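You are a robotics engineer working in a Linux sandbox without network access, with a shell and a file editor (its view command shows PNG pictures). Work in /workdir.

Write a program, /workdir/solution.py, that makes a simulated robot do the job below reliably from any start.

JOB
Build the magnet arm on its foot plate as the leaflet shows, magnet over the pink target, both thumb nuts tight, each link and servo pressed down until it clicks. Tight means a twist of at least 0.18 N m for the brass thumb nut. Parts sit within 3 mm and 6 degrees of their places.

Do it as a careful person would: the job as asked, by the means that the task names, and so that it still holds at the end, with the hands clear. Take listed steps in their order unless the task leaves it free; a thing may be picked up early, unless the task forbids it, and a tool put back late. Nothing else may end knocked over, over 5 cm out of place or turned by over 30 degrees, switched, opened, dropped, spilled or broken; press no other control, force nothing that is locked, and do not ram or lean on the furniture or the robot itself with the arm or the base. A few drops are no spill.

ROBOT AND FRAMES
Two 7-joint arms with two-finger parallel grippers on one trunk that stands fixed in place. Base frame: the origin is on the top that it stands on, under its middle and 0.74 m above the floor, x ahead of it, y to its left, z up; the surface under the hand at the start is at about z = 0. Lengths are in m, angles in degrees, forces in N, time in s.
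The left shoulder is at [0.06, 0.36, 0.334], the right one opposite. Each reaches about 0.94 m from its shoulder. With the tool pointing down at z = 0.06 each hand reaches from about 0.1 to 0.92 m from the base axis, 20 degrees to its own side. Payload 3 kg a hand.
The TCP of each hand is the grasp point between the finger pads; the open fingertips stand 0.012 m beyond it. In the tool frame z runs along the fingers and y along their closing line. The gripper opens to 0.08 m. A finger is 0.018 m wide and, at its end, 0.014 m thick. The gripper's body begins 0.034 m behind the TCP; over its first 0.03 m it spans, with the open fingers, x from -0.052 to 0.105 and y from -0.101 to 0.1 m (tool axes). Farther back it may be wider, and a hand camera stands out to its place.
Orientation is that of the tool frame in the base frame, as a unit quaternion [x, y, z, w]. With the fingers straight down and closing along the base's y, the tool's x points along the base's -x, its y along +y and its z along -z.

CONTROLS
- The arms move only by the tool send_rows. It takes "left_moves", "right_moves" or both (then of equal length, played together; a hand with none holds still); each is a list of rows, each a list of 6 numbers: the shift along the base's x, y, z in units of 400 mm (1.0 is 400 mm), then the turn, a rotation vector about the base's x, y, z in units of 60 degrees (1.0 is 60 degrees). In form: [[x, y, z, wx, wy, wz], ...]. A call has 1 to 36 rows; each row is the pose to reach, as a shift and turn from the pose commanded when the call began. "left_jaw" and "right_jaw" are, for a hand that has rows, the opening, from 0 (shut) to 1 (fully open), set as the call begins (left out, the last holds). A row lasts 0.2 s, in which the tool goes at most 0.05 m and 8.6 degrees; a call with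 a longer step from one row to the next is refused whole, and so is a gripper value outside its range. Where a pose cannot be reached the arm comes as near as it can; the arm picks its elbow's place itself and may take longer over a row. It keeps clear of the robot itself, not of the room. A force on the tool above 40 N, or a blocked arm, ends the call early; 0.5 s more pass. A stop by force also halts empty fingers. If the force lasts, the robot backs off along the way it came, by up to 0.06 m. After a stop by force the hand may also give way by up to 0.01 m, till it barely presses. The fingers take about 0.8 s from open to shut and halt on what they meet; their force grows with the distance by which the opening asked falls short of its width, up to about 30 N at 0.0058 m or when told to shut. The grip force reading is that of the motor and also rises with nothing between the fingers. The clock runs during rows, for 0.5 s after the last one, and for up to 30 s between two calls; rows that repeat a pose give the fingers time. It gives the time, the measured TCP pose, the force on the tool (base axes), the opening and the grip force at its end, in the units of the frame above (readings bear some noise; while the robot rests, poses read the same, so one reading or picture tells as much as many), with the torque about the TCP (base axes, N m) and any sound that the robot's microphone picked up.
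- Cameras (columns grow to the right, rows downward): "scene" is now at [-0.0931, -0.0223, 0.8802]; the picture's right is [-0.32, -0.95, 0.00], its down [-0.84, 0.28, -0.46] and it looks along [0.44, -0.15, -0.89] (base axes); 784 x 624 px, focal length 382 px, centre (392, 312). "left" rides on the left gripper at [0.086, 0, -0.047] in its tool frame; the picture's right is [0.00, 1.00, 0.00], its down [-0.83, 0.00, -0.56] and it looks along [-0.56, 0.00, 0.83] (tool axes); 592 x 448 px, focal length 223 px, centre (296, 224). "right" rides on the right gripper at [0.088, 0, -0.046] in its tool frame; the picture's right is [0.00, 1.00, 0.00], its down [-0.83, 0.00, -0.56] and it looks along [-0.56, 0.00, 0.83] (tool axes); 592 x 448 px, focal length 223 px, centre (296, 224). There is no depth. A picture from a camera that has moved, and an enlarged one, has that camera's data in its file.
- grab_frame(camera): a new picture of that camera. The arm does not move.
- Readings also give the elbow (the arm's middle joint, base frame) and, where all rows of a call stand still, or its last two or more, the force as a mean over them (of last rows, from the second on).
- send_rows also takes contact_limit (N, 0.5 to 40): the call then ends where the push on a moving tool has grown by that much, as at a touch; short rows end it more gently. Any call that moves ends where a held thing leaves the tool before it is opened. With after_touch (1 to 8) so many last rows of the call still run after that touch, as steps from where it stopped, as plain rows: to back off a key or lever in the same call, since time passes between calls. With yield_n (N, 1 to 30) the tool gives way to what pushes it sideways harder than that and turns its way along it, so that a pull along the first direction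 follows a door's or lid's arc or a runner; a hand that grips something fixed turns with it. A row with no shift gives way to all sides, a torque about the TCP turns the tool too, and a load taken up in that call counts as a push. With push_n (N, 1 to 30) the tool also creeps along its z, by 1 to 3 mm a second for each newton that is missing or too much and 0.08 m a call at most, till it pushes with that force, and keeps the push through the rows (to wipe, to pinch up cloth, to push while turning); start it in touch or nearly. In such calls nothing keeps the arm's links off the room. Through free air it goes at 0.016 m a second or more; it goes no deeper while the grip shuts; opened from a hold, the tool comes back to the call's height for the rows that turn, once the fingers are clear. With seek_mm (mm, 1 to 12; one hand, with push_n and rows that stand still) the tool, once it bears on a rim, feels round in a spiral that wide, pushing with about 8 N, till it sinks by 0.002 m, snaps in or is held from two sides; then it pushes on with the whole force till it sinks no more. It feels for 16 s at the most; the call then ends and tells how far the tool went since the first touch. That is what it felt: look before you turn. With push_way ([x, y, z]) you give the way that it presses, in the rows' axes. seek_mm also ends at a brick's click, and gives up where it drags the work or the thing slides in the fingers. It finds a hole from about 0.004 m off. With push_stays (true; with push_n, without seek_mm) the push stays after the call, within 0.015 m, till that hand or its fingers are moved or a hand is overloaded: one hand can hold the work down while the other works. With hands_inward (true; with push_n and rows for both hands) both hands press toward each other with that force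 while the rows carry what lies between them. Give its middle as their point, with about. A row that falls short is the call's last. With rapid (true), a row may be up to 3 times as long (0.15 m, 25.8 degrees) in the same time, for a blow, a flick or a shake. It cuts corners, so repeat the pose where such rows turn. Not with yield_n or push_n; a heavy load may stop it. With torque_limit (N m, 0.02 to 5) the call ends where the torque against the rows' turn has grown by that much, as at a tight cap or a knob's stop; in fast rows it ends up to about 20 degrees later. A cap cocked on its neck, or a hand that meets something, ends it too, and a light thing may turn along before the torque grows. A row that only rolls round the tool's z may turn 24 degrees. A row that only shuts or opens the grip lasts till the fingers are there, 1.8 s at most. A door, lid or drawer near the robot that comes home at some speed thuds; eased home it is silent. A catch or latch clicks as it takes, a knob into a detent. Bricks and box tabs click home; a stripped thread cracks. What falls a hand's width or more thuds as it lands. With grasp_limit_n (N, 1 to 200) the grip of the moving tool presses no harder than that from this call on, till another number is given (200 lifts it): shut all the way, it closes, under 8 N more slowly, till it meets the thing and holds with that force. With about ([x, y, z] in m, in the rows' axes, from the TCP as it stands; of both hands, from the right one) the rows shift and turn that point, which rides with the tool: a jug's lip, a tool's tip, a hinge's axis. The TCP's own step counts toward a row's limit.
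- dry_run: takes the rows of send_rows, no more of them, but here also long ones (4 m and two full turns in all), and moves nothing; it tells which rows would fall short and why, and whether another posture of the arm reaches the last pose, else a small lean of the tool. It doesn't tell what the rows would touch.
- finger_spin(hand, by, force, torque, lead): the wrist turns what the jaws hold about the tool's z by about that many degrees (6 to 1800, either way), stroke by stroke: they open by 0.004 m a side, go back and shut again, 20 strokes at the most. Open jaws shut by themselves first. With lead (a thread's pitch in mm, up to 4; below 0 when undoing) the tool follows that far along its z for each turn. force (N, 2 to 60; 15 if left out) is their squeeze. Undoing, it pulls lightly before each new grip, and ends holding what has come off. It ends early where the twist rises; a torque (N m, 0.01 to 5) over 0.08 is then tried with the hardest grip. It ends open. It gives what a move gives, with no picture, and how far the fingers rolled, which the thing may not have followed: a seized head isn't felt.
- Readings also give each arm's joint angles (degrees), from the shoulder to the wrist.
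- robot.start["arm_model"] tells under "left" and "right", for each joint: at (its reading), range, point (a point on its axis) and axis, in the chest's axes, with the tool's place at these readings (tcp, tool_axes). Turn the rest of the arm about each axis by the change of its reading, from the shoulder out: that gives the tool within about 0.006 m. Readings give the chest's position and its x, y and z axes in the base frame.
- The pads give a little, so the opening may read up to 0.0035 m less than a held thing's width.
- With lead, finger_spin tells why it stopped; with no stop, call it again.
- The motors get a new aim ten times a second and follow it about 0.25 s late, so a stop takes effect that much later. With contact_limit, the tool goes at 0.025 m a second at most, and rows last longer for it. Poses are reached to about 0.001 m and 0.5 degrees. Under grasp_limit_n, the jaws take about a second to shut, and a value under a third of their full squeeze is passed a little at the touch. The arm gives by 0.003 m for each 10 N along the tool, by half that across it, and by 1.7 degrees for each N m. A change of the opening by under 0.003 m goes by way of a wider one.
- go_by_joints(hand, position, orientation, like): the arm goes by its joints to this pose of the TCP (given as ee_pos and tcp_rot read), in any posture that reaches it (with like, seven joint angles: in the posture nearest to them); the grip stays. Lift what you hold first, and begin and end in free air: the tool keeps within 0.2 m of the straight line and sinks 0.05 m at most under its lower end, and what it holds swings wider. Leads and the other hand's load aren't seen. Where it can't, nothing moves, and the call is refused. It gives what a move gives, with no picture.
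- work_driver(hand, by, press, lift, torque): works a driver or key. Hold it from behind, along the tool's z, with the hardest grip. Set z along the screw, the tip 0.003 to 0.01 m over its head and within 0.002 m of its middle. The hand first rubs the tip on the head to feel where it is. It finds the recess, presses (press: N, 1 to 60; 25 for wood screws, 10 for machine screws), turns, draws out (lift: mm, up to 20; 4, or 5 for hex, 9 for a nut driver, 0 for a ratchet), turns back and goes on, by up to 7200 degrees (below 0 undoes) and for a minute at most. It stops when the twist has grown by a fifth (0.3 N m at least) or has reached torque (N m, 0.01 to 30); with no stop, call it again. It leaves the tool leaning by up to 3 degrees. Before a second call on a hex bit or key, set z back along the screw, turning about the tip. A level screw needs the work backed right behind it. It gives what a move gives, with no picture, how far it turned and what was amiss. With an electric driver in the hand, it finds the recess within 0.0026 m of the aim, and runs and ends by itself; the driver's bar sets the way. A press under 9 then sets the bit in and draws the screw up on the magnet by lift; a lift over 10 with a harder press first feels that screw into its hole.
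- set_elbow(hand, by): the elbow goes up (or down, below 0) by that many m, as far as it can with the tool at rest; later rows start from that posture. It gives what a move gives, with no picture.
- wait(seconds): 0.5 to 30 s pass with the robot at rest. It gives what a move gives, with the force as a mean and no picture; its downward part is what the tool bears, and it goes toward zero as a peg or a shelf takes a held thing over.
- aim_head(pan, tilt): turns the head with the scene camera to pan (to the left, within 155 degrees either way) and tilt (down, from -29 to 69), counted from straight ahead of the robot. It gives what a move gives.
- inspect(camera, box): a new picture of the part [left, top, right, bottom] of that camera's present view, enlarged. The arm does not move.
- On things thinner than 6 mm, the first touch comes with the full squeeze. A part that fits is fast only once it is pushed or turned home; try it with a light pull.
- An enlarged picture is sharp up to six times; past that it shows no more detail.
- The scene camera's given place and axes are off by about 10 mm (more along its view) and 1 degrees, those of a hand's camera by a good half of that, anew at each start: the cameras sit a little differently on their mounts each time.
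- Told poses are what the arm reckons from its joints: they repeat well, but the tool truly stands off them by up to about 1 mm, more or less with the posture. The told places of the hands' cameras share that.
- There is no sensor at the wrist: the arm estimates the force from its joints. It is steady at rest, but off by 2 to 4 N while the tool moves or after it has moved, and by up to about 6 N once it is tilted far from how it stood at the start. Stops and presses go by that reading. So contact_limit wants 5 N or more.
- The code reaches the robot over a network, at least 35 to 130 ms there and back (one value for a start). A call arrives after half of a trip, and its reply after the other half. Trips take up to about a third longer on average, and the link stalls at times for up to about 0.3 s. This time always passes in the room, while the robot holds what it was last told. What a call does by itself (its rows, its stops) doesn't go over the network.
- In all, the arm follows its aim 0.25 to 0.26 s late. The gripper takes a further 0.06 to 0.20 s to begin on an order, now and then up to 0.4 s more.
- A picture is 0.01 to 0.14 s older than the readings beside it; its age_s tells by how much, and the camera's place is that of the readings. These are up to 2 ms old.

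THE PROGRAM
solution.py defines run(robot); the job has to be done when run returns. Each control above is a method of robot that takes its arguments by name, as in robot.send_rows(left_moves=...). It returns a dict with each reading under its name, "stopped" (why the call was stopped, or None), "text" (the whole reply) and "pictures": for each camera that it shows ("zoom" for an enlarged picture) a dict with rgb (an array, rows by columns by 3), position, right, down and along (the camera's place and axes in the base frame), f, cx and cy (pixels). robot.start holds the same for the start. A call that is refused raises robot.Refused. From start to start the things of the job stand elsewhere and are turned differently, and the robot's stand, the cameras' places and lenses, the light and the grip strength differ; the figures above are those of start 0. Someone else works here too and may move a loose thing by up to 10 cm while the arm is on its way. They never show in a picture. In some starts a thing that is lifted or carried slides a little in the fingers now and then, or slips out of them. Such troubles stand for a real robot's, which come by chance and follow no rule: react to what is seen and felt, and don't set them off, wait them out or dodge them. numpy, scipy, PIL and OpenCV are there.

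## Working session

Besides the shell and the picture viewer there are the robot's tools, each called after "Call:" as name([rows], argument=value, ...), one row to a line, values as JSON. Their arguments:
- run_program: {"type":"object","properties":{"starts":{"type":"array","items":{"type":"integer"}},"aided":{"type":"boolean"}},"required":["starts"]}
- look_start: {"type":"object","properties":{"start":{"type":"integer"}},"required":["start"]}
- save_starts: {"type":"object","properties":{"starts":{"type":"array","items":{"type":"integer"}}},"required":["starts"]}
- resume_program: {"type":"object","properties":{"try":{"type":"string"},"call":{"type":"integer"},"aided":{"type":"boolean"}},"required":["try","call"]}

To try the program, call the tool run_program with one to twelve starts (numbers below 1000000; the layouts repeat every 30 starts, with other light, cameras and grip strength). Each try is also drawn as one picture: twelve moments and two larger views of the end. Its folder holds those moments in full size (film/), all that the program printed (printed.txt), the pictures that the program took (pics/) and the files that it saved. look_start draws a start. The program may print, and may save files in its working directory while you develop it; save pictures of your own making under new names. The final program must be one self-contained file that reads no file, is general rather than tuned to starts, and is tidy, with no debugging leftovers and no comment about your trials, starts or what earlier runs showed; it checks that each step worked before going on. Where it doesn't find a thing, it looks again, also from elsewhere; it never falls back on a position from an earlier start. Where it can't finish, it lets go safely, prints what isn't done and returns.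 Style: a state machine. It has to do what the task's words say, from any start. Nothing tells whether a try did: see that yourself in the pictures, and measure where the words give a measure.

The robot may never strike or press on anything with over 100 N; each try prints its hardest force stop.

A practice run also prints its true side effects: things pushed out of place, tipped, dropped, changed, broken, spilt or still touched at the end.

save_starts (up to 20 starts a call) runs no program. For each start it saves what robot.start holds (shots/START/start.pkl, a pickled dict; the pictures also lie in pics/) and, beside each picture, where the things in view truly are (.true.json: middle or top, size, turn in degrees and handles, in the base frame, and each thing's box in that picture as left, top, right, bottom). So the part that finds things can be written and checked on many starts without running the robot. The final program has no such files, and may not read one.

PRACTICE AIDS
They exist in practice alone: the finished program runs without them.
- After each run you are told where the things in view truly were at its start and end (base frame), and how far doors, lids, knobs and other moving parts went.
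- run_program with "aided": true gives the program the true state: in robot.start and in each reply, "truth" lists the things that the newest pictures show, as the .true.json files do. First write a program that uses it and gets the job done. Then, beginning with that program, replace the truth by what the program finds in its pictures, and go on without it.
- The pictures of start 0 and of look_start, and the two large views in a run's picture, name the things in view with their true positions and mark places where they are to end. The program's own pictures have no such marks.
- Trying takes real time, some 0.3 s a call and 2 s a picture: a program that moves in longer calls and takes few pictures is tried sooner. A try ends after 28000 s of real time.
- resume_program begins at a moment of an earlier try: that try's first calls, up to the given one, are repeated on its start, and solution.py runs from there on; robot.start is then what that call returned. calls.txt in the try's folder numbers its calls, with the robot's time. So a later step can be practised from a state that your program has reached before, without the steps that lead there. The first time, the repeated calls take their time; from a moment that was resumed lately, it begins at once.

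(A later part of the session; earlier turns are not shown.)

```bash
cd /workdir; cat src/a_geometry.py src/b_kinematics.py src/c_shapes.py
```

```text
import math
from dataclasses import dataclass, field, replace
from enum import Enum, auto

import cv2
import numpy as np
from scipy.ndimage import correlate1d
from scipy.optimize import least_squares
from scipy.spatial import ConvexHull, cKDTree
from scipy.spatial.transform import Rotation

MM = 0.001
UP = np.array([0.0, 0.0, 1.0])
SIDES = {"left": 1, "right": -1}


# ---------------------------------------------------------------- rigid motions

def frame(position=(0, 0, 0), rotation=None):
    """A pose as a 4 x 4 matrix."""
    pose = np.eye(4)
    pose[:3, 3] = position
    if rotation is not None:
        pose[:3, :3] = rotation
    return pose


def turn(axis, degrees):
    """A pose that turns about the axis 'x', 'y' or 'z'."""
    return frame(rotation=Rotation.from_euler(axis, degrees, degrees=True).as_matrix())


def twist(six):
    """The pose for a shift and a rotation vector."""
    return frame(six[:3], Rotation.from_rotvec(six[3:]).as_matrix())


def untwist(pose):
    return np.r_[pose[:3, 3], Rotation.from_matrix(pose[:3, :3]).as_rotvec()]


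def inverse(pose):
    return frame(-pose[:3, :3].T @ pose[:3, 3], pose[:3, :3].T)


def carry(pose, points):
    """Points given in the frame `pose`, in the frame around it."""
    return np.asarray(points, float) @ pose[:3, :3].T + pose[:3, 3]


def raised(pose, height):
    return frame(height * UP) @ pose


def heading(pose):
    """Direction of a pose's x axis on the table, in degrees."""
    return math.degrees(math.atan2(pose[1, 0], pose[0, 0]))


def gap(a, b):
    """Distance (m) and angle (degrees) between two poses."""
    six = untwist(inverse(a) @ b)
    return np.linalg.norm(six[:3]), math.degrees(np.linalg.norm(six[3:]))


def unit(vectors):
    vectors = np.asarray(vectors, float)
    return vectors / np.maximum(np.linalg.norm(vectors, axis=-1, keepdims=True), 1e-12)


def dot(a, b):
    return np.sum(a * b, axis=-1)


def tool_down(position, yaw):
    """A tool pose with the fingers straight down and the camera's side toward `yaw`."""
    return frame(position) @ turn("z", yaw) @ turn("x", 180)


def level(pose):
    """The upright pose at the same place and heading."""
    return frame(pose[:3, 3]) @ turn("z", heading(pose))


def thinned(points, spacing):
    """The numbers of the first points in each cell of a grid."""
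    cells = np.floor(points / spacing).astype(np.int64) @ 4099 ** np.arange(points.shape[1])
    return np.unique(cells, return_index=True)[1]


# ---------------------------------------------------------------- kinematics

def spin(axis, angles):
    """Rotation matrices about one axis, for an array of angles (radians)."""
    k = np.cross(np.eye(3), axis)
    angles = np.asarray(angles)[..., None, None]
    return np.eye(3) + np.sin(angles) * k + (1 - np.cos(angles)) * (k @ k)


def rotate(matrices, vectors):
    return (matrices @ vectors[..., None])[..., 0]


def angle_about(axis, a, b):
    """The turn about `axis` that takes direction a to direction b."""
    return np.arctan2(dot(np.cross(a, b), axis), dot(a, b) - dot(a, axis) * dot(b, axis))


def two_angles(first, second, a, b, branch):
    """Turns about two square axes with spin(first) spin(second) a = b; nan where none exist."""
    along_first, along_second = dot(b, first), dot(a, second)
    with np.errstate(invalid="ignore"):
        across = branch * np.sqrt(dot(a, a) - along_first ** 2 - along_second ** 2)
    between = (along_first[..., None] * first + along_second[..., None] * second
               + across[..., None] * np.cross(first, second))
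    return angle_about(first, between, b), angle_about(second, a, between)


class Kinematics:
    """One arm's joints, from the model that the robot reports. Angles are in degrees."""

    def __init__(self, model, chest):
        self.zero = np.array(model["at"])
        self.low, self.high = np.array(model["range"]).T
        self.point = carry(chest, model["point"])
        self.axis = unit(np.array(model["axis"]) @ chest[:3, :3].T)
        self.tool = chest @ frame(model["tcp"], np.array(model["tool_axes"]).T)
        self.shoulder = self.point[0]

    def forward(self, joints):
        """For postures (n x 7): the joints' places (n x 7 x 3) and the tool poses (n x 4 x 4)."""
        angles = np.radians(np.atleast_2d(joints) - self.zero)
        moved = np.tile(np.eye(4), (len(angles), 1, 1))
        places = []
        for k in range(7):
            places.append(moved[:, :3, :3] @ self.point[k] + moved[:, :3, 3])
            step = np.tile(np.eye(4), (len(angles), 1, 1))
            step[:, :3, :3] = spin(self.axis[k], angles[:, k])
            step[:, :3, 3] = self.point[k] - step[:, :3, :3] @ self.point[k]
            moved = moved @ step
        return np.stack(places, 1), moved @ self.tool

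    def postures(self, pose):
        """Postures within the joints' ranges that reach a pose, sampled along the last joint."""
        axis, shoulder, elbow, wrist = self.axis, self.shoulder, self.point[3], self.point[4]
        whole = pose @ inverse(self.tool)
        a7 = np.radians(np.arange(self.low[6] + 1, self.high[6], 2.0) - self.zero[6])
        back7 = spin(axis[6], -a7)
        reach = carry(whole, rotate(back7, wrist - self.point[6]) + self.point[6]) - shoulder
        upper, fore = shoulder - elbow, wrist - elbow
        cosine = (dot(upper, upper) + dot(fore, fore) - dot(reach, reach)) / (
            2 * np.linalg.norm(upper) * np.linalg.norm(fore))
        straight = angle_about(axis[3], fore, upper)
        with np.errstate(invalid="ignore"):
            a4 = straight - np.sign(straight) * np.arccos(cosine)
        turn4 = spin(axis[3], a4)
        before = rotate(turn4.transpose(0, 2, 1), upper) + elbow - wrist
        unturned = whole[:3, :3] @ back7
        after = rotate(unturned.transpose(0, 2, 1), -reach)
        found = []
        for wrist_branch in (1, -1):
            a5, a6 = two_angles(axis[4], axis[5], after, before, wrist_branch)
            ball = unturned @ (turn4 @ spin(axis[4], a5) @ spin(axis[5], a6)).transpose(0, 2, 1)
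            for shoulder_branch in (1, -1):
                third = np.broadcast_to(axis[2], reach.shape)
                a1, a2 = two_angles(axis[0], axis[1], third, ball @ axis[2], shoulder_branch)
                rest = (spin(axis[0], a1) @ spin(axis[1], a2)).transpose(0, 2, 1) @ ball
                a3 = angle_about(axis[2], axis[1], rest @ axis[1])
                found.append(np.stack([a1, a2, a3, a4, a5, a6, a7], 1))
        joints = np.degrees(np.concatenate(found)) + self.zero
        joints = joints[np.isfinite(joints).all(1)]
        joints = (joints - self.low) % 360 + self.low
        return joints[(joints < self.high).all(1)]


# ---------------------------------------------------------------- shapes

def ring(radius, x=0.0, y=0.0, sides=28, phase=0.0):
    angles = np.radians(phase) + np.arange(sides) * 2 * np.pi / sides
    return np.c_[x + radius * np.cos(angles), y + radius * np.sin(angles)]


def arc(radius, x, y, first, last, steps=5):
    angles = np.radians(np.linspace(first, last, steps + 1))
    return np.c_[x + radius * np.cos(angles), y + radius * np.sin(angles)]


def span(x0, x1, y0, y1, corners=(0, 0, 0, 0)):
    """A rectangle; `corners` are radii, counter-clockwise from (x1, y1)."""
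    pieces = []
    for k, (x, y, sx, sy) in enumerate(((x1, y1, 1, 1), (x0, y1, -1, 1), (x0, y0, -1, -1), (x1, y0, 1, -1))):
        r = corners[k]
        pieces.append(arc(r, x - sx * r, y - sy * r, 90 * k, 90 * k + 90) if r else [[x, y]])
    return np.concatenate(pieces).astype(float)


def oblong(length, width, x=0.0, radius=0):
    return span(x - length / 2, x + length / 2, -width / 2, width / 2, (radius,) * 4)


class Prism:
    """An outline with holes (mm), drawn out along one axis. `soft` is its edges' radius."""

    ORDER = {"z": [0, 1, 2], "y": [0, 2, 1], "x": [1, 2, 0]}

    def __init__(self, paint, outline, low, high, axis="z", holes=(), soft=0.0):
        self.paint, self.soft = paint, soft * MM
        self.low, self.high = sorted((low * MM, high * MM))
        self.axes = np.eye(3)[self.ORDER[axis]]
        self.loops = [np.asarray(outline) * MM] + [np.asarray(hole)[::-1] * MM for hole in holes]
        self.a = np.concatenate(self.loops)
        self.b = np.concatenate([np.roll(loop, -1, 0) for loop in self.loops])
        self.before = np.concatenate([np.roll(loop, 1, 0) for loop in self.loops])

    def lift(self, flat, height):
        return np.c_[flat, np.full(len(flat), height)] @ self.axes

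    def corners(self):
        return np.r_[self.lift(self.loops[0], self.low), self.lift(self.loops[0], self.high)]

    def covers(self, flat):
        x, y = flat[:, :1], flat[:, 1:2]
        (ax, ay), (bx, by) = self.a.T, self.b.T
        straddles = (ay > y) != (by > y)
        left = x < ax + (y - ay) * (bx - ax) / np.where(by == ay, 1.0, by - ay)
        return (straddles & left).sum(1) % 2 == 1

    def contains(self, points):
        local = points @ self.axes.T
        return (local[:, 2] > self.low) & (local[:, 2] < self.high) & self.covers(local)

    def hides(self, points, eye):
        """Which points are hidden from the eye by this prism."""
        start = points @ self.axes.T
        ray = self.axes @ eye - start
        with np.errstate(divide="ignore", invalid="ignore"):
            near = (np.r_[self.a.min(0), self.low] - start) / ray
            far = (np.r_[self.a.max(0), self.high] - start) / ray
            enter, leave = np.minimum(near, far).max(1), np.maximum(near, far).min(1)
            hidden = (enter <= leave) & (leave > 0) & (enter < 1)
            start, ray, side = start[hidden], ray[hidden], self.b - self.a
            dx, dy = self.a[:, 0] - start[:, :1], self.a[:, 1] - start[:, 1:2]
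            cross = ray[:, :1] * side[:, 1] - ray[:, 1:2] * side[:, 0]
            t = (dx * side[:, 1] - dy * side[:, 0]) / cross
            s = (dx * ray[:, 1:2] - dy * ray[:, :1]) / cross
            z = start[:, 2:] + t * ray[:, 2:]
            hit = ((t > 0) & (s >= 0) & (s <= 1) & (z > self.low) & (z < self.high)).any(1)
            for height in (self.low, self.high):
                t = (height - start[:, 2]) / ray[:, 2]
                hit |= (t > 0) & self.covers(start + t[:, None] * ray)
        hidden[hidden] = hit
        return hidden

    def edges(self):
        """Rows of: the two ends, the two faces' normals, edge radius, and whether the faces meet smoothly."""
        def outward(a, b):
            return self.lift(unit(b - a)[:, ::-1] * (1, -1), 0.0)

        side, previous = outward(self.a, self.b), outward(self.before, self.a)
        axis, none = np.tile(self.axes[2], (len(side), 1)), np.zeros(len(side))
        smooth = dot(side, previous) > 0.88
        convex = dot(previous, self.lift(self.b - self.a, 0.0)) < 0
        rims = [np.c_[self.lift(self.a, height), self.lift(self.b, height), side, sign * axis, none + self.soft, none]
                for height, sign in ((self.low, -1), (self.high, 1))]
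        uprights = np.c_[self.lift(self.a, self.low), self.lift(self.a, self.high), side, previous,
                         self.soft * (convex & ~smooth), smooth]
        return np.concatenate(rims + [uprights])

    def skin(self, step):
        """Points just outside the faces."""
        def ticks(low, high):
            count = math.ceil((high - low) / step)
            return low + (np.arange(count) + 0.5) * (high - low) / count

        flat = np.stack(np.meshgrid(*map(ticks, self.a.min(0), self.a.max(0))), -1).reshape(-1, 2)
        flat = flat[self.covers(flat)]
        rim = np.concatenate([a + np.outer(ticks(0, math.dist(a, b)), unit(b - a))
                              + 0.03 * MM * unit(b - a)[::-1] * (1, -1) for a, b in zip(self.a, self.b)])
        return np.concatenate([self.lift(flat, self.low - 0.03 * MM), self.lift(flat, self.high + 0.03 * MM)]
                              + [self.lift(rim, height) for height in ticks(self.low, self.high)])


class Shape:
    """A union of prisms, with painted points on its skin and points along the edges that a camera can see."""

    STEP = 0.7 * MM

    def __init__(self, *prisms, grain=2 * MM):
        self.prisms = prisms
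        self.corners = np.concatenate([prism.corners() for prism in prisms])
        self.low, self.high = self.corners.min(0), self.corners.max(0)
        self.middle = (self.low + self.high) / 2
        self.radius = np.linalg.norm(self.corners - self.middle, axis=1).max()
        table = np.concatenate([prism.edges() for prism in prisms])
        counts = np.maximum(1, np.round(np.linalg.norm(table[:, 3:6] - table[:, :3], axis=1) / self.STEP)).astype(int)
        self.edge = np.repeat(np.arange(len(table)), counts)
        self.share = np.concatenate([(np.arange(n) + 0.5) / n for n in counts])
        self.table = table
        self.keep(self.creases())
        skins = [prism.skin(grain) for prism in prisms]
        skins = [skin[self.paints_at(skin) == ""] for skin in skins]
        self.skin = np.concatenate(skins)
        self.paints = np.repeat([prism.paint for prism in prisms], list(map(len, skins)))
        cloud = np.r_[self.points, self.skin]
        self.cloud = cloud[thinned(cloud, 2.5 * grain)]

    def keep(self, chosen):
        self.edge, self.share = self.edge[chosen], self.share[chosen]
        rows = self.table[self.edge]
        self.points = rows[:, :3] + self.share[:, None] * (rows[:, 3:6] - rows[:, :3])
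        self.tangents = unit(rows[:, 3:6] - rows[:, :3])
        self.first, self.second = rows[:, 6:9], rows[:, 9:12]
        self.soft, self.smooth = rows[:, 12], rows[:, 13] > 0

    def paints_at(self, points):
        paints = np.full(len(points), "", object)
        for prism in self.prisms:
            paints[prism.contains(points)] = prism.paint
        return paints

    def creases(self):
        """Which edge points are neither buried nor on a flat seam between prisms of one paint."""
        self.keep(slice(None))
        across = np.where(self.smooth[:, None], np.cross(self.first, self.tangents), self.second)
        around = np.stack([self.paints_at(self.points + 0.04 * MM * (i * self.first + j * across))
                           for i in (1, -1) for j in (1, -1)], 1)
        solid = (around != "").sum(1)
        kinds = np.array([len(set(row) - {""}) for row in around])
        self.inset = solid > 1
        wanted = (solid < 4) & (self.smooth | (solid != 2) | (kinds > 1))
        self.table[self.edge[wanted & self.inset & ~self.smooth], 12] = 0.0
        return wanted

    def hides(self, points, eye):
        hidden = np.zeros(len(points), bool)
        for prism in self.prisms:
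            hidden[~hidden] = prism.hides(points[~hidden], eye)
        return hidden

    def seen_from(self, eye, every=1):
        """The edge points visible from an eye (own frame): their numbers and places."""
        chosen = np.arange(0, len(self.points), every)
        sight = unit(eye - self.points[chosen])
        one, two = dot(sight, self.first[chosen]), dot(sight, self.second[chosen])
        outline = one * two < 0
        wanted = outline | (~self.smooth[chosen] & (np.minimum(one, two) > 0))
        chosen, sight, outline = chosen[wanted], sight[wanted], outline[wanted]
        bisector = self.first[chosen] + self.second[chosen]
        clear = ~self.hides(self.points[chosen] + 0.25 * MM * sight + 0.01 * MM * bisector, eye)
        sideways = unit(np.cross(sight, self.tangents[chosen]))
        sideways *= np.sign(dot(sideways, bisector))[:, None]
        bulge = np.where(outline[:, None], sideways, unit(bisector))
        points = self.points[chosen] + self.soft[chosen, None] * (bulge - bisector)
        return chosen[clear], points[clear]
```

```bash
cd /workdir; cat src/d_parts.py src/e_fitting.py
```

```text
# ---------------------------------------------------------------- the kit (sizes in mm)

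def notched(x0, x1, top, axle_x, axle_z, corners):
    """A side plate with a slot, open below, for a servo's axle."""
    outline = span(x0, x1, 0, top, (0, 0) + corners)
    slot = np.r_[[[axle_x - 7.4, 0]], arc(7.4, axle_x, axle_z, 180, 0, 10), [[axle_x + 7.4, 0]]]
    return np.r_[outline[:8], slot, outline[8:]]


def joint_servo(length, width, height, axle_z, axle_y, label):
    return Shape(
        Prism("black", oblong(length, width), 0, height, soft=0.9),
        Prism("steel", ring(7, 0, axle_z), -axle_y, axle_y, "y", soft=0.4),
        Prism("black", ring(2.1, 0, axle_z, 16), -axle_y - 0.1, axle_y + 0.1, "y"),
        Prism("white", span(*label), -length / 2 - 0.1, length / 2 + 0.1, "x"))


def core_prisms(foot):
    return (Prism("steel", ring(3, sides=20), foot, foot + 75),
            Prism("steel", ring(7.55, sides=6, phase=30), foot + 75, foot + 85.8, soft=0.4))


@dataclass(eq=False)
class Grip:
    """The tool's pose in a part's frame, the width between the pads, and how much less it is liked."""
    pose: np.ndarray
    width: float
    cost: float = 0.0

    @property
    def upright(self):
        return self.pose[2, 2] < -0.999


def grips(x, z, width, yaws, cost=0.0):
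    """Grips from above, straight and leaning about the closing line with the fingertips no lower."""
    pad = frame((0, 0, 4 * MM))
    found = []
    for lean in (0, 15, -15, 30, -30, 45, -45):
        lift = 8 * (math.cos(math.radians(lean)) - 1) + 9 * abs(math.sin(math.radians(lean)))
        found += [Grip(tool_down((x * MM, 0, (z + lift) * MM), yaw) @ pad @ turn("y", lean) @ inverse(pad),
                       width * MM, cost + abs(lean) / 5) for yaw in yaws]
    return found


ALONG, ACROSS, ANY_WAY = (0, 180), (90, 270), range(0, 360, 30)


@dataclass(eq=False)
class Kind:
    """A kind of thing. Its frame stands on its foot; `folds` is how often it repeats in a turn."""
    name: str
    paint: str
    folds: int
    shape: Shape
    grips: list = ()

    @property
    def round(self):
        return self.folds >= 12


PLATE = Kind("foot plate", "pink", 1, Shape(
    Prism("wood", span(-72, 172.2, -49.9, 49.9), 0, 12, soft=0.4),
    Prism("pink", ring(24.1, 137.3, sides=48), 12, 12.1, holes=[ring(15.2, 137.3, sides=48)]),
    Prism("pink", ring(6, 137.3), 12, 12.1),
    *[Prism("yellow", ring(6.2, x, sides=6, phase=30), 12, 45.4) for x in (-43, 43)],
    *[Prism("steel", ring(2.5, x, sides=16), 45.4, 57.7, soft=1) for x in (-43, 43)],
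    *[Prism("steel", ring(4.3, x, y, 16), 12, 12.7, soft=0.3) for x in (-62.3, 162.4) for y in (-40.1, 40.1)]))

CARD = Kind("leaflet", "white", 1, Shape(
    Prism("white", [(0, 0), (193, 0), (135, 265)], -210, 210, "x"), grain=6 * MM))

BLOCK = Kind("wood block", "wood", 4, Shape(Prism("wood", oblong(50, 50), 0, 50, holes=[ring(3.4, sides=16)])))

CORE_IN_BLOCK = Kind("magnet core in its block", "steel", 2, Shape(*BLOCK.shape.prisms, *core_prisms(4)))

BASE_SERVO = Kind("base servo", "black", 2, Shape(
    Prism("black", oblong(46, 32), 0, 38, soft=0.9),
    Prism("black", oblong(104.2, 22, radius=5.2), 32.5, 36, holes=[ring(2.8, x, sides=20) for x in (-43, 43)]),
    Prism("steel", ring(11.1), 38, 40.1),
    Prism("steel", oblong(14, 8), 40.1, 47, soft=0.8),
), grips(0, 27, 32, ALONG) + grips(0, 38, 32, ALONG, cost=2) + grips(0, 53, 14, ACROSS, cost=9))

NUT = Kind("brass thumb nut", "yellow", 18, Shape(
    Prism("yellow", ring(6.5), 0, 5, holes=[ring(2.8, sides=20)], soft=0.5),
    Prism("yellow", ring(1, sides=36) * np.tile([[13.1], [12.4]], (18, 1)), 5, 16, holes=[ring(2.8, sides=20)]),
), grips(0, 17.5, 26, ANY_WAY))

TURNTABLE = Kind("grey turntable", "grey", 2, Shape(
    Prism("grey", ring(27.5, sides=40), 0, 9, holes=[oblong(14.7, 8.7)]),
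    Prism("grey", oblong(42.3, 34.2), 9, 21, holes=[oblong(37.3, 29.3)]),
), grips(0, 22.5, 34.4, ALONG) + grips(0, 22.5, 42.3, ACROSS, cost=2)
    + grips(0, 14.5, 55, (-45, -25, 25, 45, 135, 155, 205, 225), cost=5))

SHOULDER_SERVO = Kind("shoulder servo", "black", 2, joint_servo(36, 28, 52, 38, 18.4, (-11.2, 11.2, 20.6, 32)),
                      grips(0, 40, 36, ACROSS) + grips(0, 40, 36.8, ALONG, cost=3))

RED_LINK = Kind("red link", "red", 2, Shape(
    *[Prism("red", notched(-18, 18, 97, 0, 12, (4.2, 4.2)), 14.4 * s, 17.4 * s, "y") for s in (-1, 1)],
    *[Prism("red", oblong(36, 34.8), low, high) for low, high in ((26.3, 30.5), (60.3, 64.3), (94.1, 97))],
    Prism("red", oblong(36, 34.8), 97, 109, holes=[oblong(30.9, 22.9)], soft=0.6),
), grips(0, 100, 34.8, ALONG) + grips(0, 103, 36, ACROSS, cost=1))

ELBOW_SERVO = Kind("elbow servo", "black", 2, joint_servo(30, 22, 42, 31, 15.5, (-8.1, 8.1, 15.7, 27.1)),
                   grips(0, 31, 30, ACROSS) + grips(0, 31, 31, ALONG, cost=3))

YELLOW_LINK = Kind("yellow link", "yellow", 1, Shape(
    *[Prism("yellow", notched(-71, 71, 24, -41, 10, (4.8, 0)), 11.4 * s, 14.45 * s, "y") for s in (-1, 1)],
    Prism("yellow", oblong(142, 28.9), 21, 24),
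    Prism("yellow", oblong(17.8, 11.8, 57), 24, 35.8, soft=0.7),
), grips(-23, 17, 28.8, [180]) + grips(-23, 17, 28.8, [0], cost=2))

BRACKET = Kind("blue magnet bracket", "blue", 1, Shape(
    Prism("blue", span(-34.5, 34.5, -15, 15, (7.9, 0, 0, 7.9)), 0, 12,
          holes=[oblong(18.9, 12.9, -19.5), ring(9.5, 19.5)]),
), grips(-17, 14.5, 30, ALONG))

COIL = Kind("red magnet coil", "red", 360, Shape(
    Prism("white", ring(8.6), 0, 2.7, soft=0.4),
    Prism("red", ring(8.85), 2.7, 42.2),
    Prism("white", ring(13.65), 42.2, 52.6, holes=[ring(3.2, sides=20)], soft=0.4),
), grips(0, 55.5, 27, ANY_WAY))

CORE = Kind("steel magnet core", "steel", 6, Shape(*core_prisms(0)), grips(0, 88.5, 13.1, range(30, 390, 60)))


class Finish(Enum):
    """What makes a part fast once it is in its seat."""
    REST = auto()
    CLICK = auto()
    TIGHTEN = auto()


@dataclass(eq=False)
class Step:
    """A step of the leaflet. The part seats at (x, z) of the part of step `on`, after sliding `depth` down."""
    kind: Kind
    on: int
    x: float
    z: float
    depth: float
    finish: Finish = Finish.REST

    @property
    def seat(self):
        return frame((self.x * MM, 0, self.z * MM))


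STEPS = (
    Step(PLATE, 0, 0, 0, 0),
    Step(BASE_SERVO, 0, 0, 12.9, 12.5),
    Step(NUT, 0, -43, 48.9, 9, Finish.TIGHTEN),
    Step(NUT, 0, 43, 48.9, 9, Finish.TIGHTEN),
    Step(TURNTABLE, 1, 0, 40, 7),
    Step(SHOULDER_SERVO, 4, 0, 9, 12, Finish.CLICK),
    Step(RED_LINK, 5, 0, 26, 26, Finish.CLICK),
    Step(ELBOW_SERVO, 6, 0, 97, 12, Finish.CLICK),
    Step(YELLOW_LINK, 7, 41, 21, 21, Finish.CLICK),
    Step(BRACKET, 8, 76.5, 24, 12),
    Step(COIL, 9, 19.5, -30.2, 42.2),
    Step(CORE, 10, 0, -22.4, 75),
)


@dataclass(eq=False)
class Thing:
    kind: Kind
    pose: np.ndarray

    @property
    def shape(self):
        return self.kind.shape

    @property
    def middle(self):
        return carry(self.pose, self.shape.middle)

    @property
    def corners(self):
        return carry(self.pose, self.shape.corners)

    @property
    def upright(self):
        return self.pose[2, 2] > 0.99


# ---------------------------------------------------------------- pictures and pose fitting

class View:
    """A picture with its camera's pose (x right, y down, z along the view)."""

    def __init__(self, picture, correction=np.eye(4)):
        axes = np.array([picture[name] for name in ("right", "down", "along")]).T
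        self.told = frame(picture["position"], Rotation.from_matrix(axes).as_matrix())
        self.pose = self.told @ correction
        self.rgb = picture["rgb"]
        self.f, self.centre = picture["f"], np.array([picture["cx"], picture["cy"]]) - 0.5
        self.size = np.array(self.rgb.shape[1::-1])
        self.smooth = cv2.GaussianBlur(self.rgb.astype(np.float32), (0, 0), 1.0)
        self.brightness = float(np.median(self.smooth[::4, ::4]))

    @property
    def eye(self):
        return self.pose[:3, 3]

    def pixels(self, points):
        local = (np.asarray(points) - self.eye) @ self.pose[:3, :3]
        return self.centre + self.f * local[..., :2] / np.maximum(local[..., 2:], 1e-3)

    def shows(self, pixels, margin=0):
        return ((pixels >= margin) & (pixels < self.size - 1 - margin)).all(-1)

    def scale(self, point):
        """Pixels for each metre at a point."""
        return self.f / max((point - self.eye) @ self.pose[:3, 2], 1e-3)

    def box_around(self, points, margin):
        """The part of this picture, in its own proportions, that shows the points."""
        pixels = np.clip(self.pixels(points), 0, self.size)
        low, high = pixels.min(0), pixels.max(0)
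        extent = high - low + 2 * margin * self.scale(np.mean(points, 0))
        half = self.size * np.clip((extent / self.size).max(), 1 / 6, 1) / 2
        middle = np.clip((low + high) / 2, half, self.size - half)
        return np.r_[middle - half, middle + half]

    def covered(self, things, spheres):
        """The pixels taken by some things and spheres (centre and radius). The plate's board counts as table."""
        mask = np.zeros(self.rgb.shape[:2], np.uint8)
        outlines = [carry(thing.pose, prism.corners()) for thing in things for prism in thing.shape.prisms
                    if prism is not PLATE.shape.prisms[0]]
        globe = unit([way for way in np.ndindex(3, 3, 3) if way != (1, 1, 1)] - np.ones(3)) * 1.05
        for corners in outlines + [sphere[:3] + sphere[3] * globe for sphere in spheres]:
            if ((corners - self.eye) @ self.pose[:3, 2]).min() > 0.01:
                cv2.fillConvexPoly(mask, cv2.convexHull(np.round(self.pixels(corners)).astype(np.int32)), 1)
        return mask


def sample(image, pixels):
    pixels = pixels.astype(np.float32)
    return cv2.remap(image, pixels[..., 0], pixels[..., 1], cv2.INTER_LINEAR, borderMode=cv2.BORDER_REPLICATE)


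def hidden_by(things, points, eye):
    points = points + 0.3 * MM * unit(eye - points)
    hidden = np.zeros(len(points), bool)
    for thing in things:
        back = inverse(thing.pose)
        hidden[~hidden] = thing.shape.hides(carry(back, points[~hidden]), carry(back, eye))
    return hidden


@dataclass
class Fit:
    """A fitted pose; the share of the shape's edges that the picture shows; how firmly they fix the pose."""
    pose: np.ndarray
    score: float = 0.0
    weight: np.ndarray = field(default_factory=lambda: np.zeros((6, 6)))
    count: int = 0  #D


class EdgeMatch:
    """A shape's visible edge points in a view, with the picture's edges found across each."""

    def __init__(self, view, shape, pose, reach, blockers=(), most=900):
        every = max(1, int(len(shape.points) / (3 * most)), int(2.5 / (view.scale(pose[:3, 3]) * shape.STEP)))
        chosen, points = shape.seen_from(carry(inverse(pose), view.eye), every)
        world = carry(pose, points)
        wanted = view.shows(view.pixels(world), 3)
        wanted[wanted] = ~hidden_by(blockers, world[wanted], view.eye)
        self.view, self.chosen, self.points = view, chosen[wanted], points[wanted]
        self.origin = view.pixels(world[wanted])
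        step = view.pixels(carry(pose, self.points + 0.1 * MM * shape.tangents[self.chosen])) - self.origin
        self.across = unit(step)[:, ::-1] * (1, -1)
        if len(self.points):
            self.find_edges(int(reach) + 2, unit(step))

    def find_edges(self, reach, along):
        offsets = np.arange(-reach - 1, reach + 2)
        lines = self.origin[:, None] + offsets[:, None] * self.across[:, None]
        taps = [sample(self.view.smooth, lines + shift * along[:, None]) for shift in (-2, 0, 2)]
        profile = sum(taps) / 3
        slope = np.linalg.norm(profile[:, 2:] - profile[:, :-2], axis=2) / 2
        drift = np.linalg.norm(taps[2] - taps[0], axis=2)[:, 2:-2] / 4
        left, mid, right = slope[:, :-2], slope[:, 1:-1], slope[:, 2:]
        peak = (mid > left) & (mid >= right)
        self.offsets = offsets[2:-2] + 0.5 * (left - right) / np.minimum(left - 2 * mid + right, -1e-9) * peak
        faint = 0.02 * (profile[:, 2:-2].mean(2) + 0.25 * self.view.brightness + 5)
        self.strength = peak * mid ** 2 / (mid ** 2 + faint ** 2 + (3 * drift) ** 2)

    def shifts(self, pose):
        return dot(self.view.pixels(carry(pose, self.points)) - self.origin, self.across)

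    def pull(self, pose, width):
        """For each point: how far the picture's edge lies from it (pixels), and how much that counts."""
        apart = self.offsets - self.shifts(pose)[:, None]
        votes = self.strength * np.exp(-0.5 * (apart / width) ** 2)
        total = votes.sum(1)
        return (votes * apart).sum(1) / (total + 1e-9), total / (total + 0.35)

    def slopes(self, pose):
        """Change of each point's shift with a small motion of the shape in its own frame."""
        to_camera = inverse(self.view.pose) @ pose
        local = carry(to_camera, self.points)
        gradient = np.c_[self.across, -dot(self.across, local[:, :2]) / local[:, 2]] * self.view.f / local[:, 2:]
        gradient = gradient @ to_camera[:3, :3]
        return np.c_[gradient, np.cross(self.points, gradient)]

    def score(self, pose, width):
        apart = self.offsets - self.shifts(pose)[:, None]
        return float((self.strength * np.exp(-0.5 * (apart / width) ** 2)).max(1).mean())


def stiffness(pose, shift, tilt, axes=np.eye(3)):
    """A prior on a pose: spreads of its shift (mm) and turn (degrees) along `axes`, in its own frame."""
    own = pose[:3, :3].T @ axes
    prior = np.zeros((6, 6))
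    prior[:3, :3] = own @ np.diag((np.array(shift) * MM) ** -2.0) @ own.T
    prior[3:, 3:] = own @ np.diag(np.radians(tilt) ** -2.0) @ own.T
    return prior


def fit_pose(view, shape, guess, reach, prior, blockers=(), most=900):
    """Moves a shape until its edges lie on the picture's, searching `reach` metres around the guess."""
    pose, scale = guess, view.scale(carry(guess, shape.middle))
    width = max(reach * scale / 1.5, 1.5)
    widths = list(np.geomspace(width, 1.2, 2 + int(math.log(width / 1.2) / math.log(1.8))))
    for width in widths:
        match = EdgeMatch(view, shape, pose, 3 * width, blockers, most if width < 3 else most // 2)
        if len(match.points) < 15:
            return Fit(guess)
        for _ in range(6):
            error, trust = match.pull(pose, width)
            slopes = match.slopes(pose)
            weight = trust * min(1.0, 60 / len(trust)) / (0.5 * width) ** 2
            normal = slopes.T @ (weight[:, None] * slopes)
            step = np.linalg.solve(normal + prior, slopes.T @ (weight * error) - prior @ untwist(inverse(guess) @ pose))
            pose = pose @ twist(step)
    return Fit(pose, match.score(pose, max(1.0, 0.2 * MM * scale)), normal, len(trust))
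```

```bash
cd /workdir; cat src/f_rig.py src/g_space.py src_old/g_planner.py
```

```text
# ---------------------------------------------------------------- the robot

class Trouble(Exception):
    """Something did not go as planned; the state machine looks again and decides anew."""


class Rig:
    """The robot's calls, with its newest readings."""

    def __init__(self, robot):
        self.robot, self.readings = robot, robot.start
        chest = frame(robot.start["chest position"], np.array(robot.start["chest axes"]).T)
        self.arms = {hand: Arm(self, hand, chest) for hand in SIDES}

    def call(self, control, **arguments):
        try:
            reply = getattr(self.robot, control)(**arguments)
        except self.robot.Refused as refusal:
            raise Trouble(f"{control} was refused: {refusal}") from None
        if "clock" in reply:
            self.readings = reply
        return reply

    def picture(self, camera, box=None):
        if box is None:
            return self.call("grab_frame", camera=camera)["pictures"][camera]
        return self.call("inspect", camera=camera, box=[int(round(edge)) for edge in box])["pictures"]["zoom"]


class Arm:
    """One arm with its gripper and camera."""

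    def __init__(self, rig, hand, chest):
        self.rig, self.hand = rig, hand
        self.kinematics = Kinematics(rig.readings["arm_model"][hand], chest)
        self.lens = View(rig.readings["pictures"][hand])
        self.mount = inverse(self.pose) @ self.lens.told
        self.correction = np.eye(4)

    def read(self, name):
        return np.array(self.rig.readings[f"{self.hand}_{name}"])

    @property
    def pose(self):
        return frame(self.read("ee_pos"), Rotation.from_quat(self.read("tcp_rot")).as_matrix())

    @property
    def joints(self):
        return self.read("joint angles")

    @property
    def width(self):
        return float(self.read("grip_width"))

    def rows(self, rows, jaw=None, **options):
        """Sends rows of shifts (m) and rotation vectors (radians) in the base's axes."""
        options[f"{self.hand}_moves"] = (np.array(rows) / np.repeat([0.4, math.pi / 3], 3)).tolist()
        if jaw is not None:
            options[f"{self.hand}_jaw"] = float(np.clip(jaw / 0.08, 0, 1))
        return self.rig.call("send_rows", **options)

    def way_to(self, pose):
        here = self.pose
        return np.r_[pose[:3, 3] - here[:3, 3], Rotation.from_matrix(pose[:3, :3] @ here[:3, :3].T).as_rotvec()]

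    def shift(self, way, speed=0.15, hold=0, **options):
        """Goes straight by a shift and turn, then stands still for `hold` rows."""
        way = np.r_[way, 0, 0, 0][:6]
        count = max(1, math.ceil(np.linalg.norm(way[:3]) / (0.2 * speed)), math.ceil(np.linalg.norm(way[3:]) / 0.14))
        pieces = math.ceil(count / (36 - hold))
        for _ in range(pieces):
            shares = np.r_[np.linspace(0, 1, math.ceil(count / pieces) + 1)[1:], np.ones(hold)]
            reply = self.rows(shares[:, None] * way / pieces, **options)
            if reply["stopped"]:
                break
        return reply

    def glide(self, pose, speed=0.15, **options):
        """Goes straight through free air to a pose."""
        reply = self.shift(self.way_to(pose), speed, **options)
        distance, angle = gap(self.pose, pose)
        if reply["stopped"] or distance > 0.012 or angle > 5:
            raise Trouble(f"the {self.hand} hand did not get through: {reply['stopped']}")

    def settle(self, pose):
        """Trims the tool's pose until the readings agree with it."""
        for _ in range(4):
            distance, angle = gap(self.pose, pose)
            if distance < 0.2 * MM and angle < 0.15:
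                break
            self.glide(pose, 0.05, hold=1)

    def swing(self, joints, pose):
        """Goes by the joints to a posture."""
        reply = self.rig.call("go_by_joints", hand=self.hand, position=pose[:3, 3].tolist(), like=joints.tolist(),
                              orientation=Rotation.from_matrix(pose[:3, :3]).as_quat().tolist())
        if reply["stopped"]:
            raise Trouble(f"the {self.hand} arm was stopped: {reply['stopped']}")

    def jaws(self, width, **options):
        return self.rows([np.zeros(6)], jaw=width, **options)

    def look(self, points=None, margin=0.0):
        """A picture of the hand's camera, enlarged on some points if given."""
        box = None
        if points is not None:
            self.lens.pose = self.pose @ self.mount @ self.correction
            box = self.lens.box_around(points, margin)
        return View(self.rig.picture(self.hand, box), self.correction)


# ---------------------------------------------------------------- keeping clear of things

def spheres(points, radius):
    return np.c_[points, np.full(len(points), radius)]


def rod(a, b, radius):
    return spheres(np.linspace(a, b, 2 + int(math.dist(a, b) / (0.6 * radius))), radius)


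MAST = np.r_[rod((0, 0, 0), (0, 0, 0.06), 0.047), rod((-0.03, 0, 0.1), (0.04, 0, 0.1), 0.04),
             rod((0, 0, 0.1), (-0.12, 0, 0.75), 0.028)]


def arm_foot(kinematics):
    foot = kinematics.shoulder * (1, 1, 0)
    return np.r_[rod(foot - (0.05, 0, 0), foot + 0.05 * UP, 0.092), rod(foot, kinematics.shoulder, 0.07)]


def arm_links(kinematics, joints):
    (shoulder, _, upper, elbow, wrist, _, flange), tool = (result[0] for result in kinematics.forward(joints))
    sideways = 0.065 * unit(spin(UP, math.radians(joints[0] - kinematics.zero[0])) @ kinematics.axis[1])
    return np.r_[rod(shoulder - sideways, shoulder + sideways, 0.066), rod(shoulder, upper, 0.07),
                 rod(upper, elbow, 0.075), rod(elbow, wrist, 0.07), rod(wrist, flange, 0.06),
                 rod(flange, carry(tool, (0, 0, -0.1)), 0.055)]


# ---------------------------------------------------------------- keeping clear of things

def box_distance(points, low, high):
    """Distance from each point to a box, below zero inside it."""
    beyond = np.maximum(np.array(low) * MM - points, points - np.array(high) * MM)
    return np.linalg.norm(np.maximum(beyond, 0), axis=1) + np.minimum(beyond.max(1), 0)


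def rod_distance(points, a, b):
    share = np.clip((points - a) @ (b - a) / max(dot(b - a, b - a), 1e-9), 0, 1)
    return np.linalg.norm(points - a - share[:, None] * (b - a), axis=1)


def gripper_boxes(opening):
    """The gripper in its tool frame (mm), for one side of the closing line: fingertip, finger, body, camera, wrist."""
    half = opening / MM / 2
    return (((-9, half, -10), (9, half + 14, 12)), ((-11, half, -34), (11, half + 27, -10)),
            ((-36, -1, -110), (36, 101, -34)), ((-53, -1, -110), (106, 28, -34)), ((-55, -1, -300), (55, 55, -110)))


def finger_shape(opening):
    """The fingers as things that hide what lies behind them, somewhat enlarged."""
    half = opening / MM / 2 - 1
    return Fingers(*[Prism("black", span(-wide, wide, *sorted((side * half, side * (half + thick)))), low, high)
                     for side in (-1, 1) for wide, thick, low, high in ((11, 18, -10, 14), (13, 32, -34, -6))],
                   Prism("white", oblong(68, 204), -100, -33))


class Fingers(Shape):
    """Prisms that only hide things, so they need no edge points."""

    def __init__(self, *prisms):
        self.prisms = prisms


@dataclass
class Load:
    """What a hand holds: its shape and its pose in the tool frame."""
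    shape: Shape
    pose: np.ndarray


class Space:
    """Points on everything that an arm has to keep clear of, and the side wall."""

    def __init__(self, points, wall):
        self.points, self.wall = points, wall

    def near(self, centre, radius):
        return self.points[(np.abs(self.points - centre) < radius).all(1)]

    def hand_room(self, pose, opening, load=None):
        """How far the gripper and its load stay from the things, the table and the wall."""
        points = self.near(pose[:3, 3] - 0.1 * pose[:3, 2], 0.24)
        local = carry(inverse(pose), points)
        local[:, 1] = np.abs(local[:, 1])
        room, corners = 0.1, []
        for low, high in gripper_boxes(opening):
            room = min(room, box_distance(local, low, high).min(initial=1.0))
            corners += [(x, y, high[2]) for x in (low[0], high[0]) for y in (-high[1], high[1])]
        corners = carry(pose, np.array(corners) * MM)
        if load:
            local = carry(inverse(pose @ load.pose), points)
            room = min(room, box_distance(local, load.shape.low / MM, load.shape.high / MM).min(initial=1.0))
        return min(room, corners[:, 2].min() + 0.01, corners[:, 1].min() - self.wall)

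    def wall_room(self, places):
        """For the joints' places of many postures: how far each arm stays from the side wall."""
        return (places[:, [2, 3, 4], 1] - (0.085, 0.12, 0.12)).min(1) - self.wall

    def arm_room(self, places, pose):
        """How far wrist and forearm stay from the things and the wall."""
        elbow, wrist, flange = places[3], places[4], places[6]
        points = self.points[self.points[:, 2] > min(elbow[2], wrist[2]) - 0.13]
        sideways = 0.07 * unit(np.cross(pose[:3, 2], flange - wrist))
        rods = ((wrist - sideways, wrist + sideways, 0.06), (wrist, elbow, 0.07))
        room = min(rod_distance(points, a, b).min(initial=1.0) - radius for a, b, radius in rods)
        return min(room, self.wall_room(places[None])[0])


def posture_costs(kinematics, joints, space):
    """How awkward postures are: near their limits, twisted, stretched or close to the wall."""
    places, _ = kinematics.forward(joints)
    margin = np.minimum(joints - kinematics.low, kinematics.high - joints)
    cost = (np.maximum(0, 12 - margin) ** 2).sum(1) / 12 + np.maximum(0, 50 - joints[:, 3]) / 2
    cost += np.abs(joints[:, [0, 2, 4]]) @ (0.01, 0.03, 0.04) + 30 * np.maximum(0, 0.45 - places[:, 3, 2])
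    wall = space.wall_room(places)
    return np.where((margin.min(1) > 2) & (wall > 0), cost + 200 * np.maximum(0, 0.02 - wall), np.inf)


def stroke_postures(kinematics, low, high, space, near=None):
    """The best pair of like postures for the two ends of a straight stroke: (cost, at low, at high) or None."""
    ends = [kinematics.postures(pose) for pose in (low, high)]
    if not all(map(len, ends)):
        return None
    apart = np.abs(ends[0][:, None] - ends[1]).max(2)
    cost = posture_costs(kinematics, ends[0], space)[:, None] + 0.5 * posture_costs(kinematics, ends[1], space)
    if near is not None:
        cost = cost + 0.01 * np.abs(ends[1] - near).max(1)
    cost = np.where(apart < 20 + 300 * gap(low, high)[0], cost + 0.02 * apart, np.inf)
    i, j = np.unravel_index(cost.argmin(), cost.shape)
    return (cost[i, j], ends[0][i], ends[1][j]) if np.isfinite(cost[i, j]) else None


def nearest_posture(kinematics, pose, joints, space):
    options = kinematics.postures(pose)
    if not len(options):
        return None
    cost = posture_costs(kinematics, options, space) + 0.15 * np.abs(options - joints).max(1)
    return options[cost.argmin()] if np.isfinite(cost.min()) else None


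def path_room(kinematics, first, last, space, opening, load):
    """The least room along a joint-wise straight way, its two ends left out."""
    count = 4 + int(np.abs(last - first).max() / 6)
    places, poses = kinematics.forward(np.linspace(first, last, count)[1:-1])
    room = 1.0
    for at, pose in zip(places, poses):
        room = min(room, space.hand_room(pose, opening, load), space.arm_room(at, pose) + 0.015)
        if load:
            room = min(room, carry(pose @ load.pose, load.shape.corners)[:, 2].min())
        if room < 0.012:
            break
    return room


def travel(arm, goal, joints, space, load=None):
    """Takes the hand to a pose and posture: up, across by the joints, and down, all clear of the things."""
    kinematics, start, opening = arm.kinematics, arm.pose, arm.width
    if gap(start, goal)[0] < 0.04 and np.abs(arm.joints - joints).max() < 15:
        return arm.glide(goal, 0.1)
    lowest = min(start[2, 3], goal[2, 3])
    for level in lowest + np.array([0, 0.04, 0.08, 0.12, 0.17, 0.22, 0.28, 0.35]):
        ends = [raised(pose, max(0, level - pose[2, 3])) for pose in (start, goal)]
        first = arm.joints if level <= start[2, 3] else nearest_posture(kinematics, ends[0], arm.joints, space)
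        last = joints if level <= goal[2, 3] else nearest_posture(kinematics, ends[1], joints, space)
        if first is None or last is None or np.abs(last - joints).max() > 70:
            continue
        shafts = [raised(pose, h) for pose, end in zip((start, goal), ends)
                  for h in np.arange(0.03, end[2, 3] - pose[2, 3], 0.03)]
        if (path_room(kinematics, first, last, space, opening, load) >= 0.012
                and all(space.hand_room(pose, opening, load) > 0.002 for pose in shafts)):
            break
    else:
        raise Trouble(f"no clear way for the {arm.hand} arm")
    if level > start[2, 3]:
        arm.glide(ends[0])
    hops = np.linspace(first, last, 1 + math.ceil(max(np.abs(last - first)[:6].max(), 1) / 45))[1:]
    for hop, pose in zip(hops[:-1], kinematics.forward(hops)[1]):
        arm.swing(hop, pose)
    arm.swing(last, ends[1])
    if level > goal[2, 3]:
        arm.glide(goal)
```

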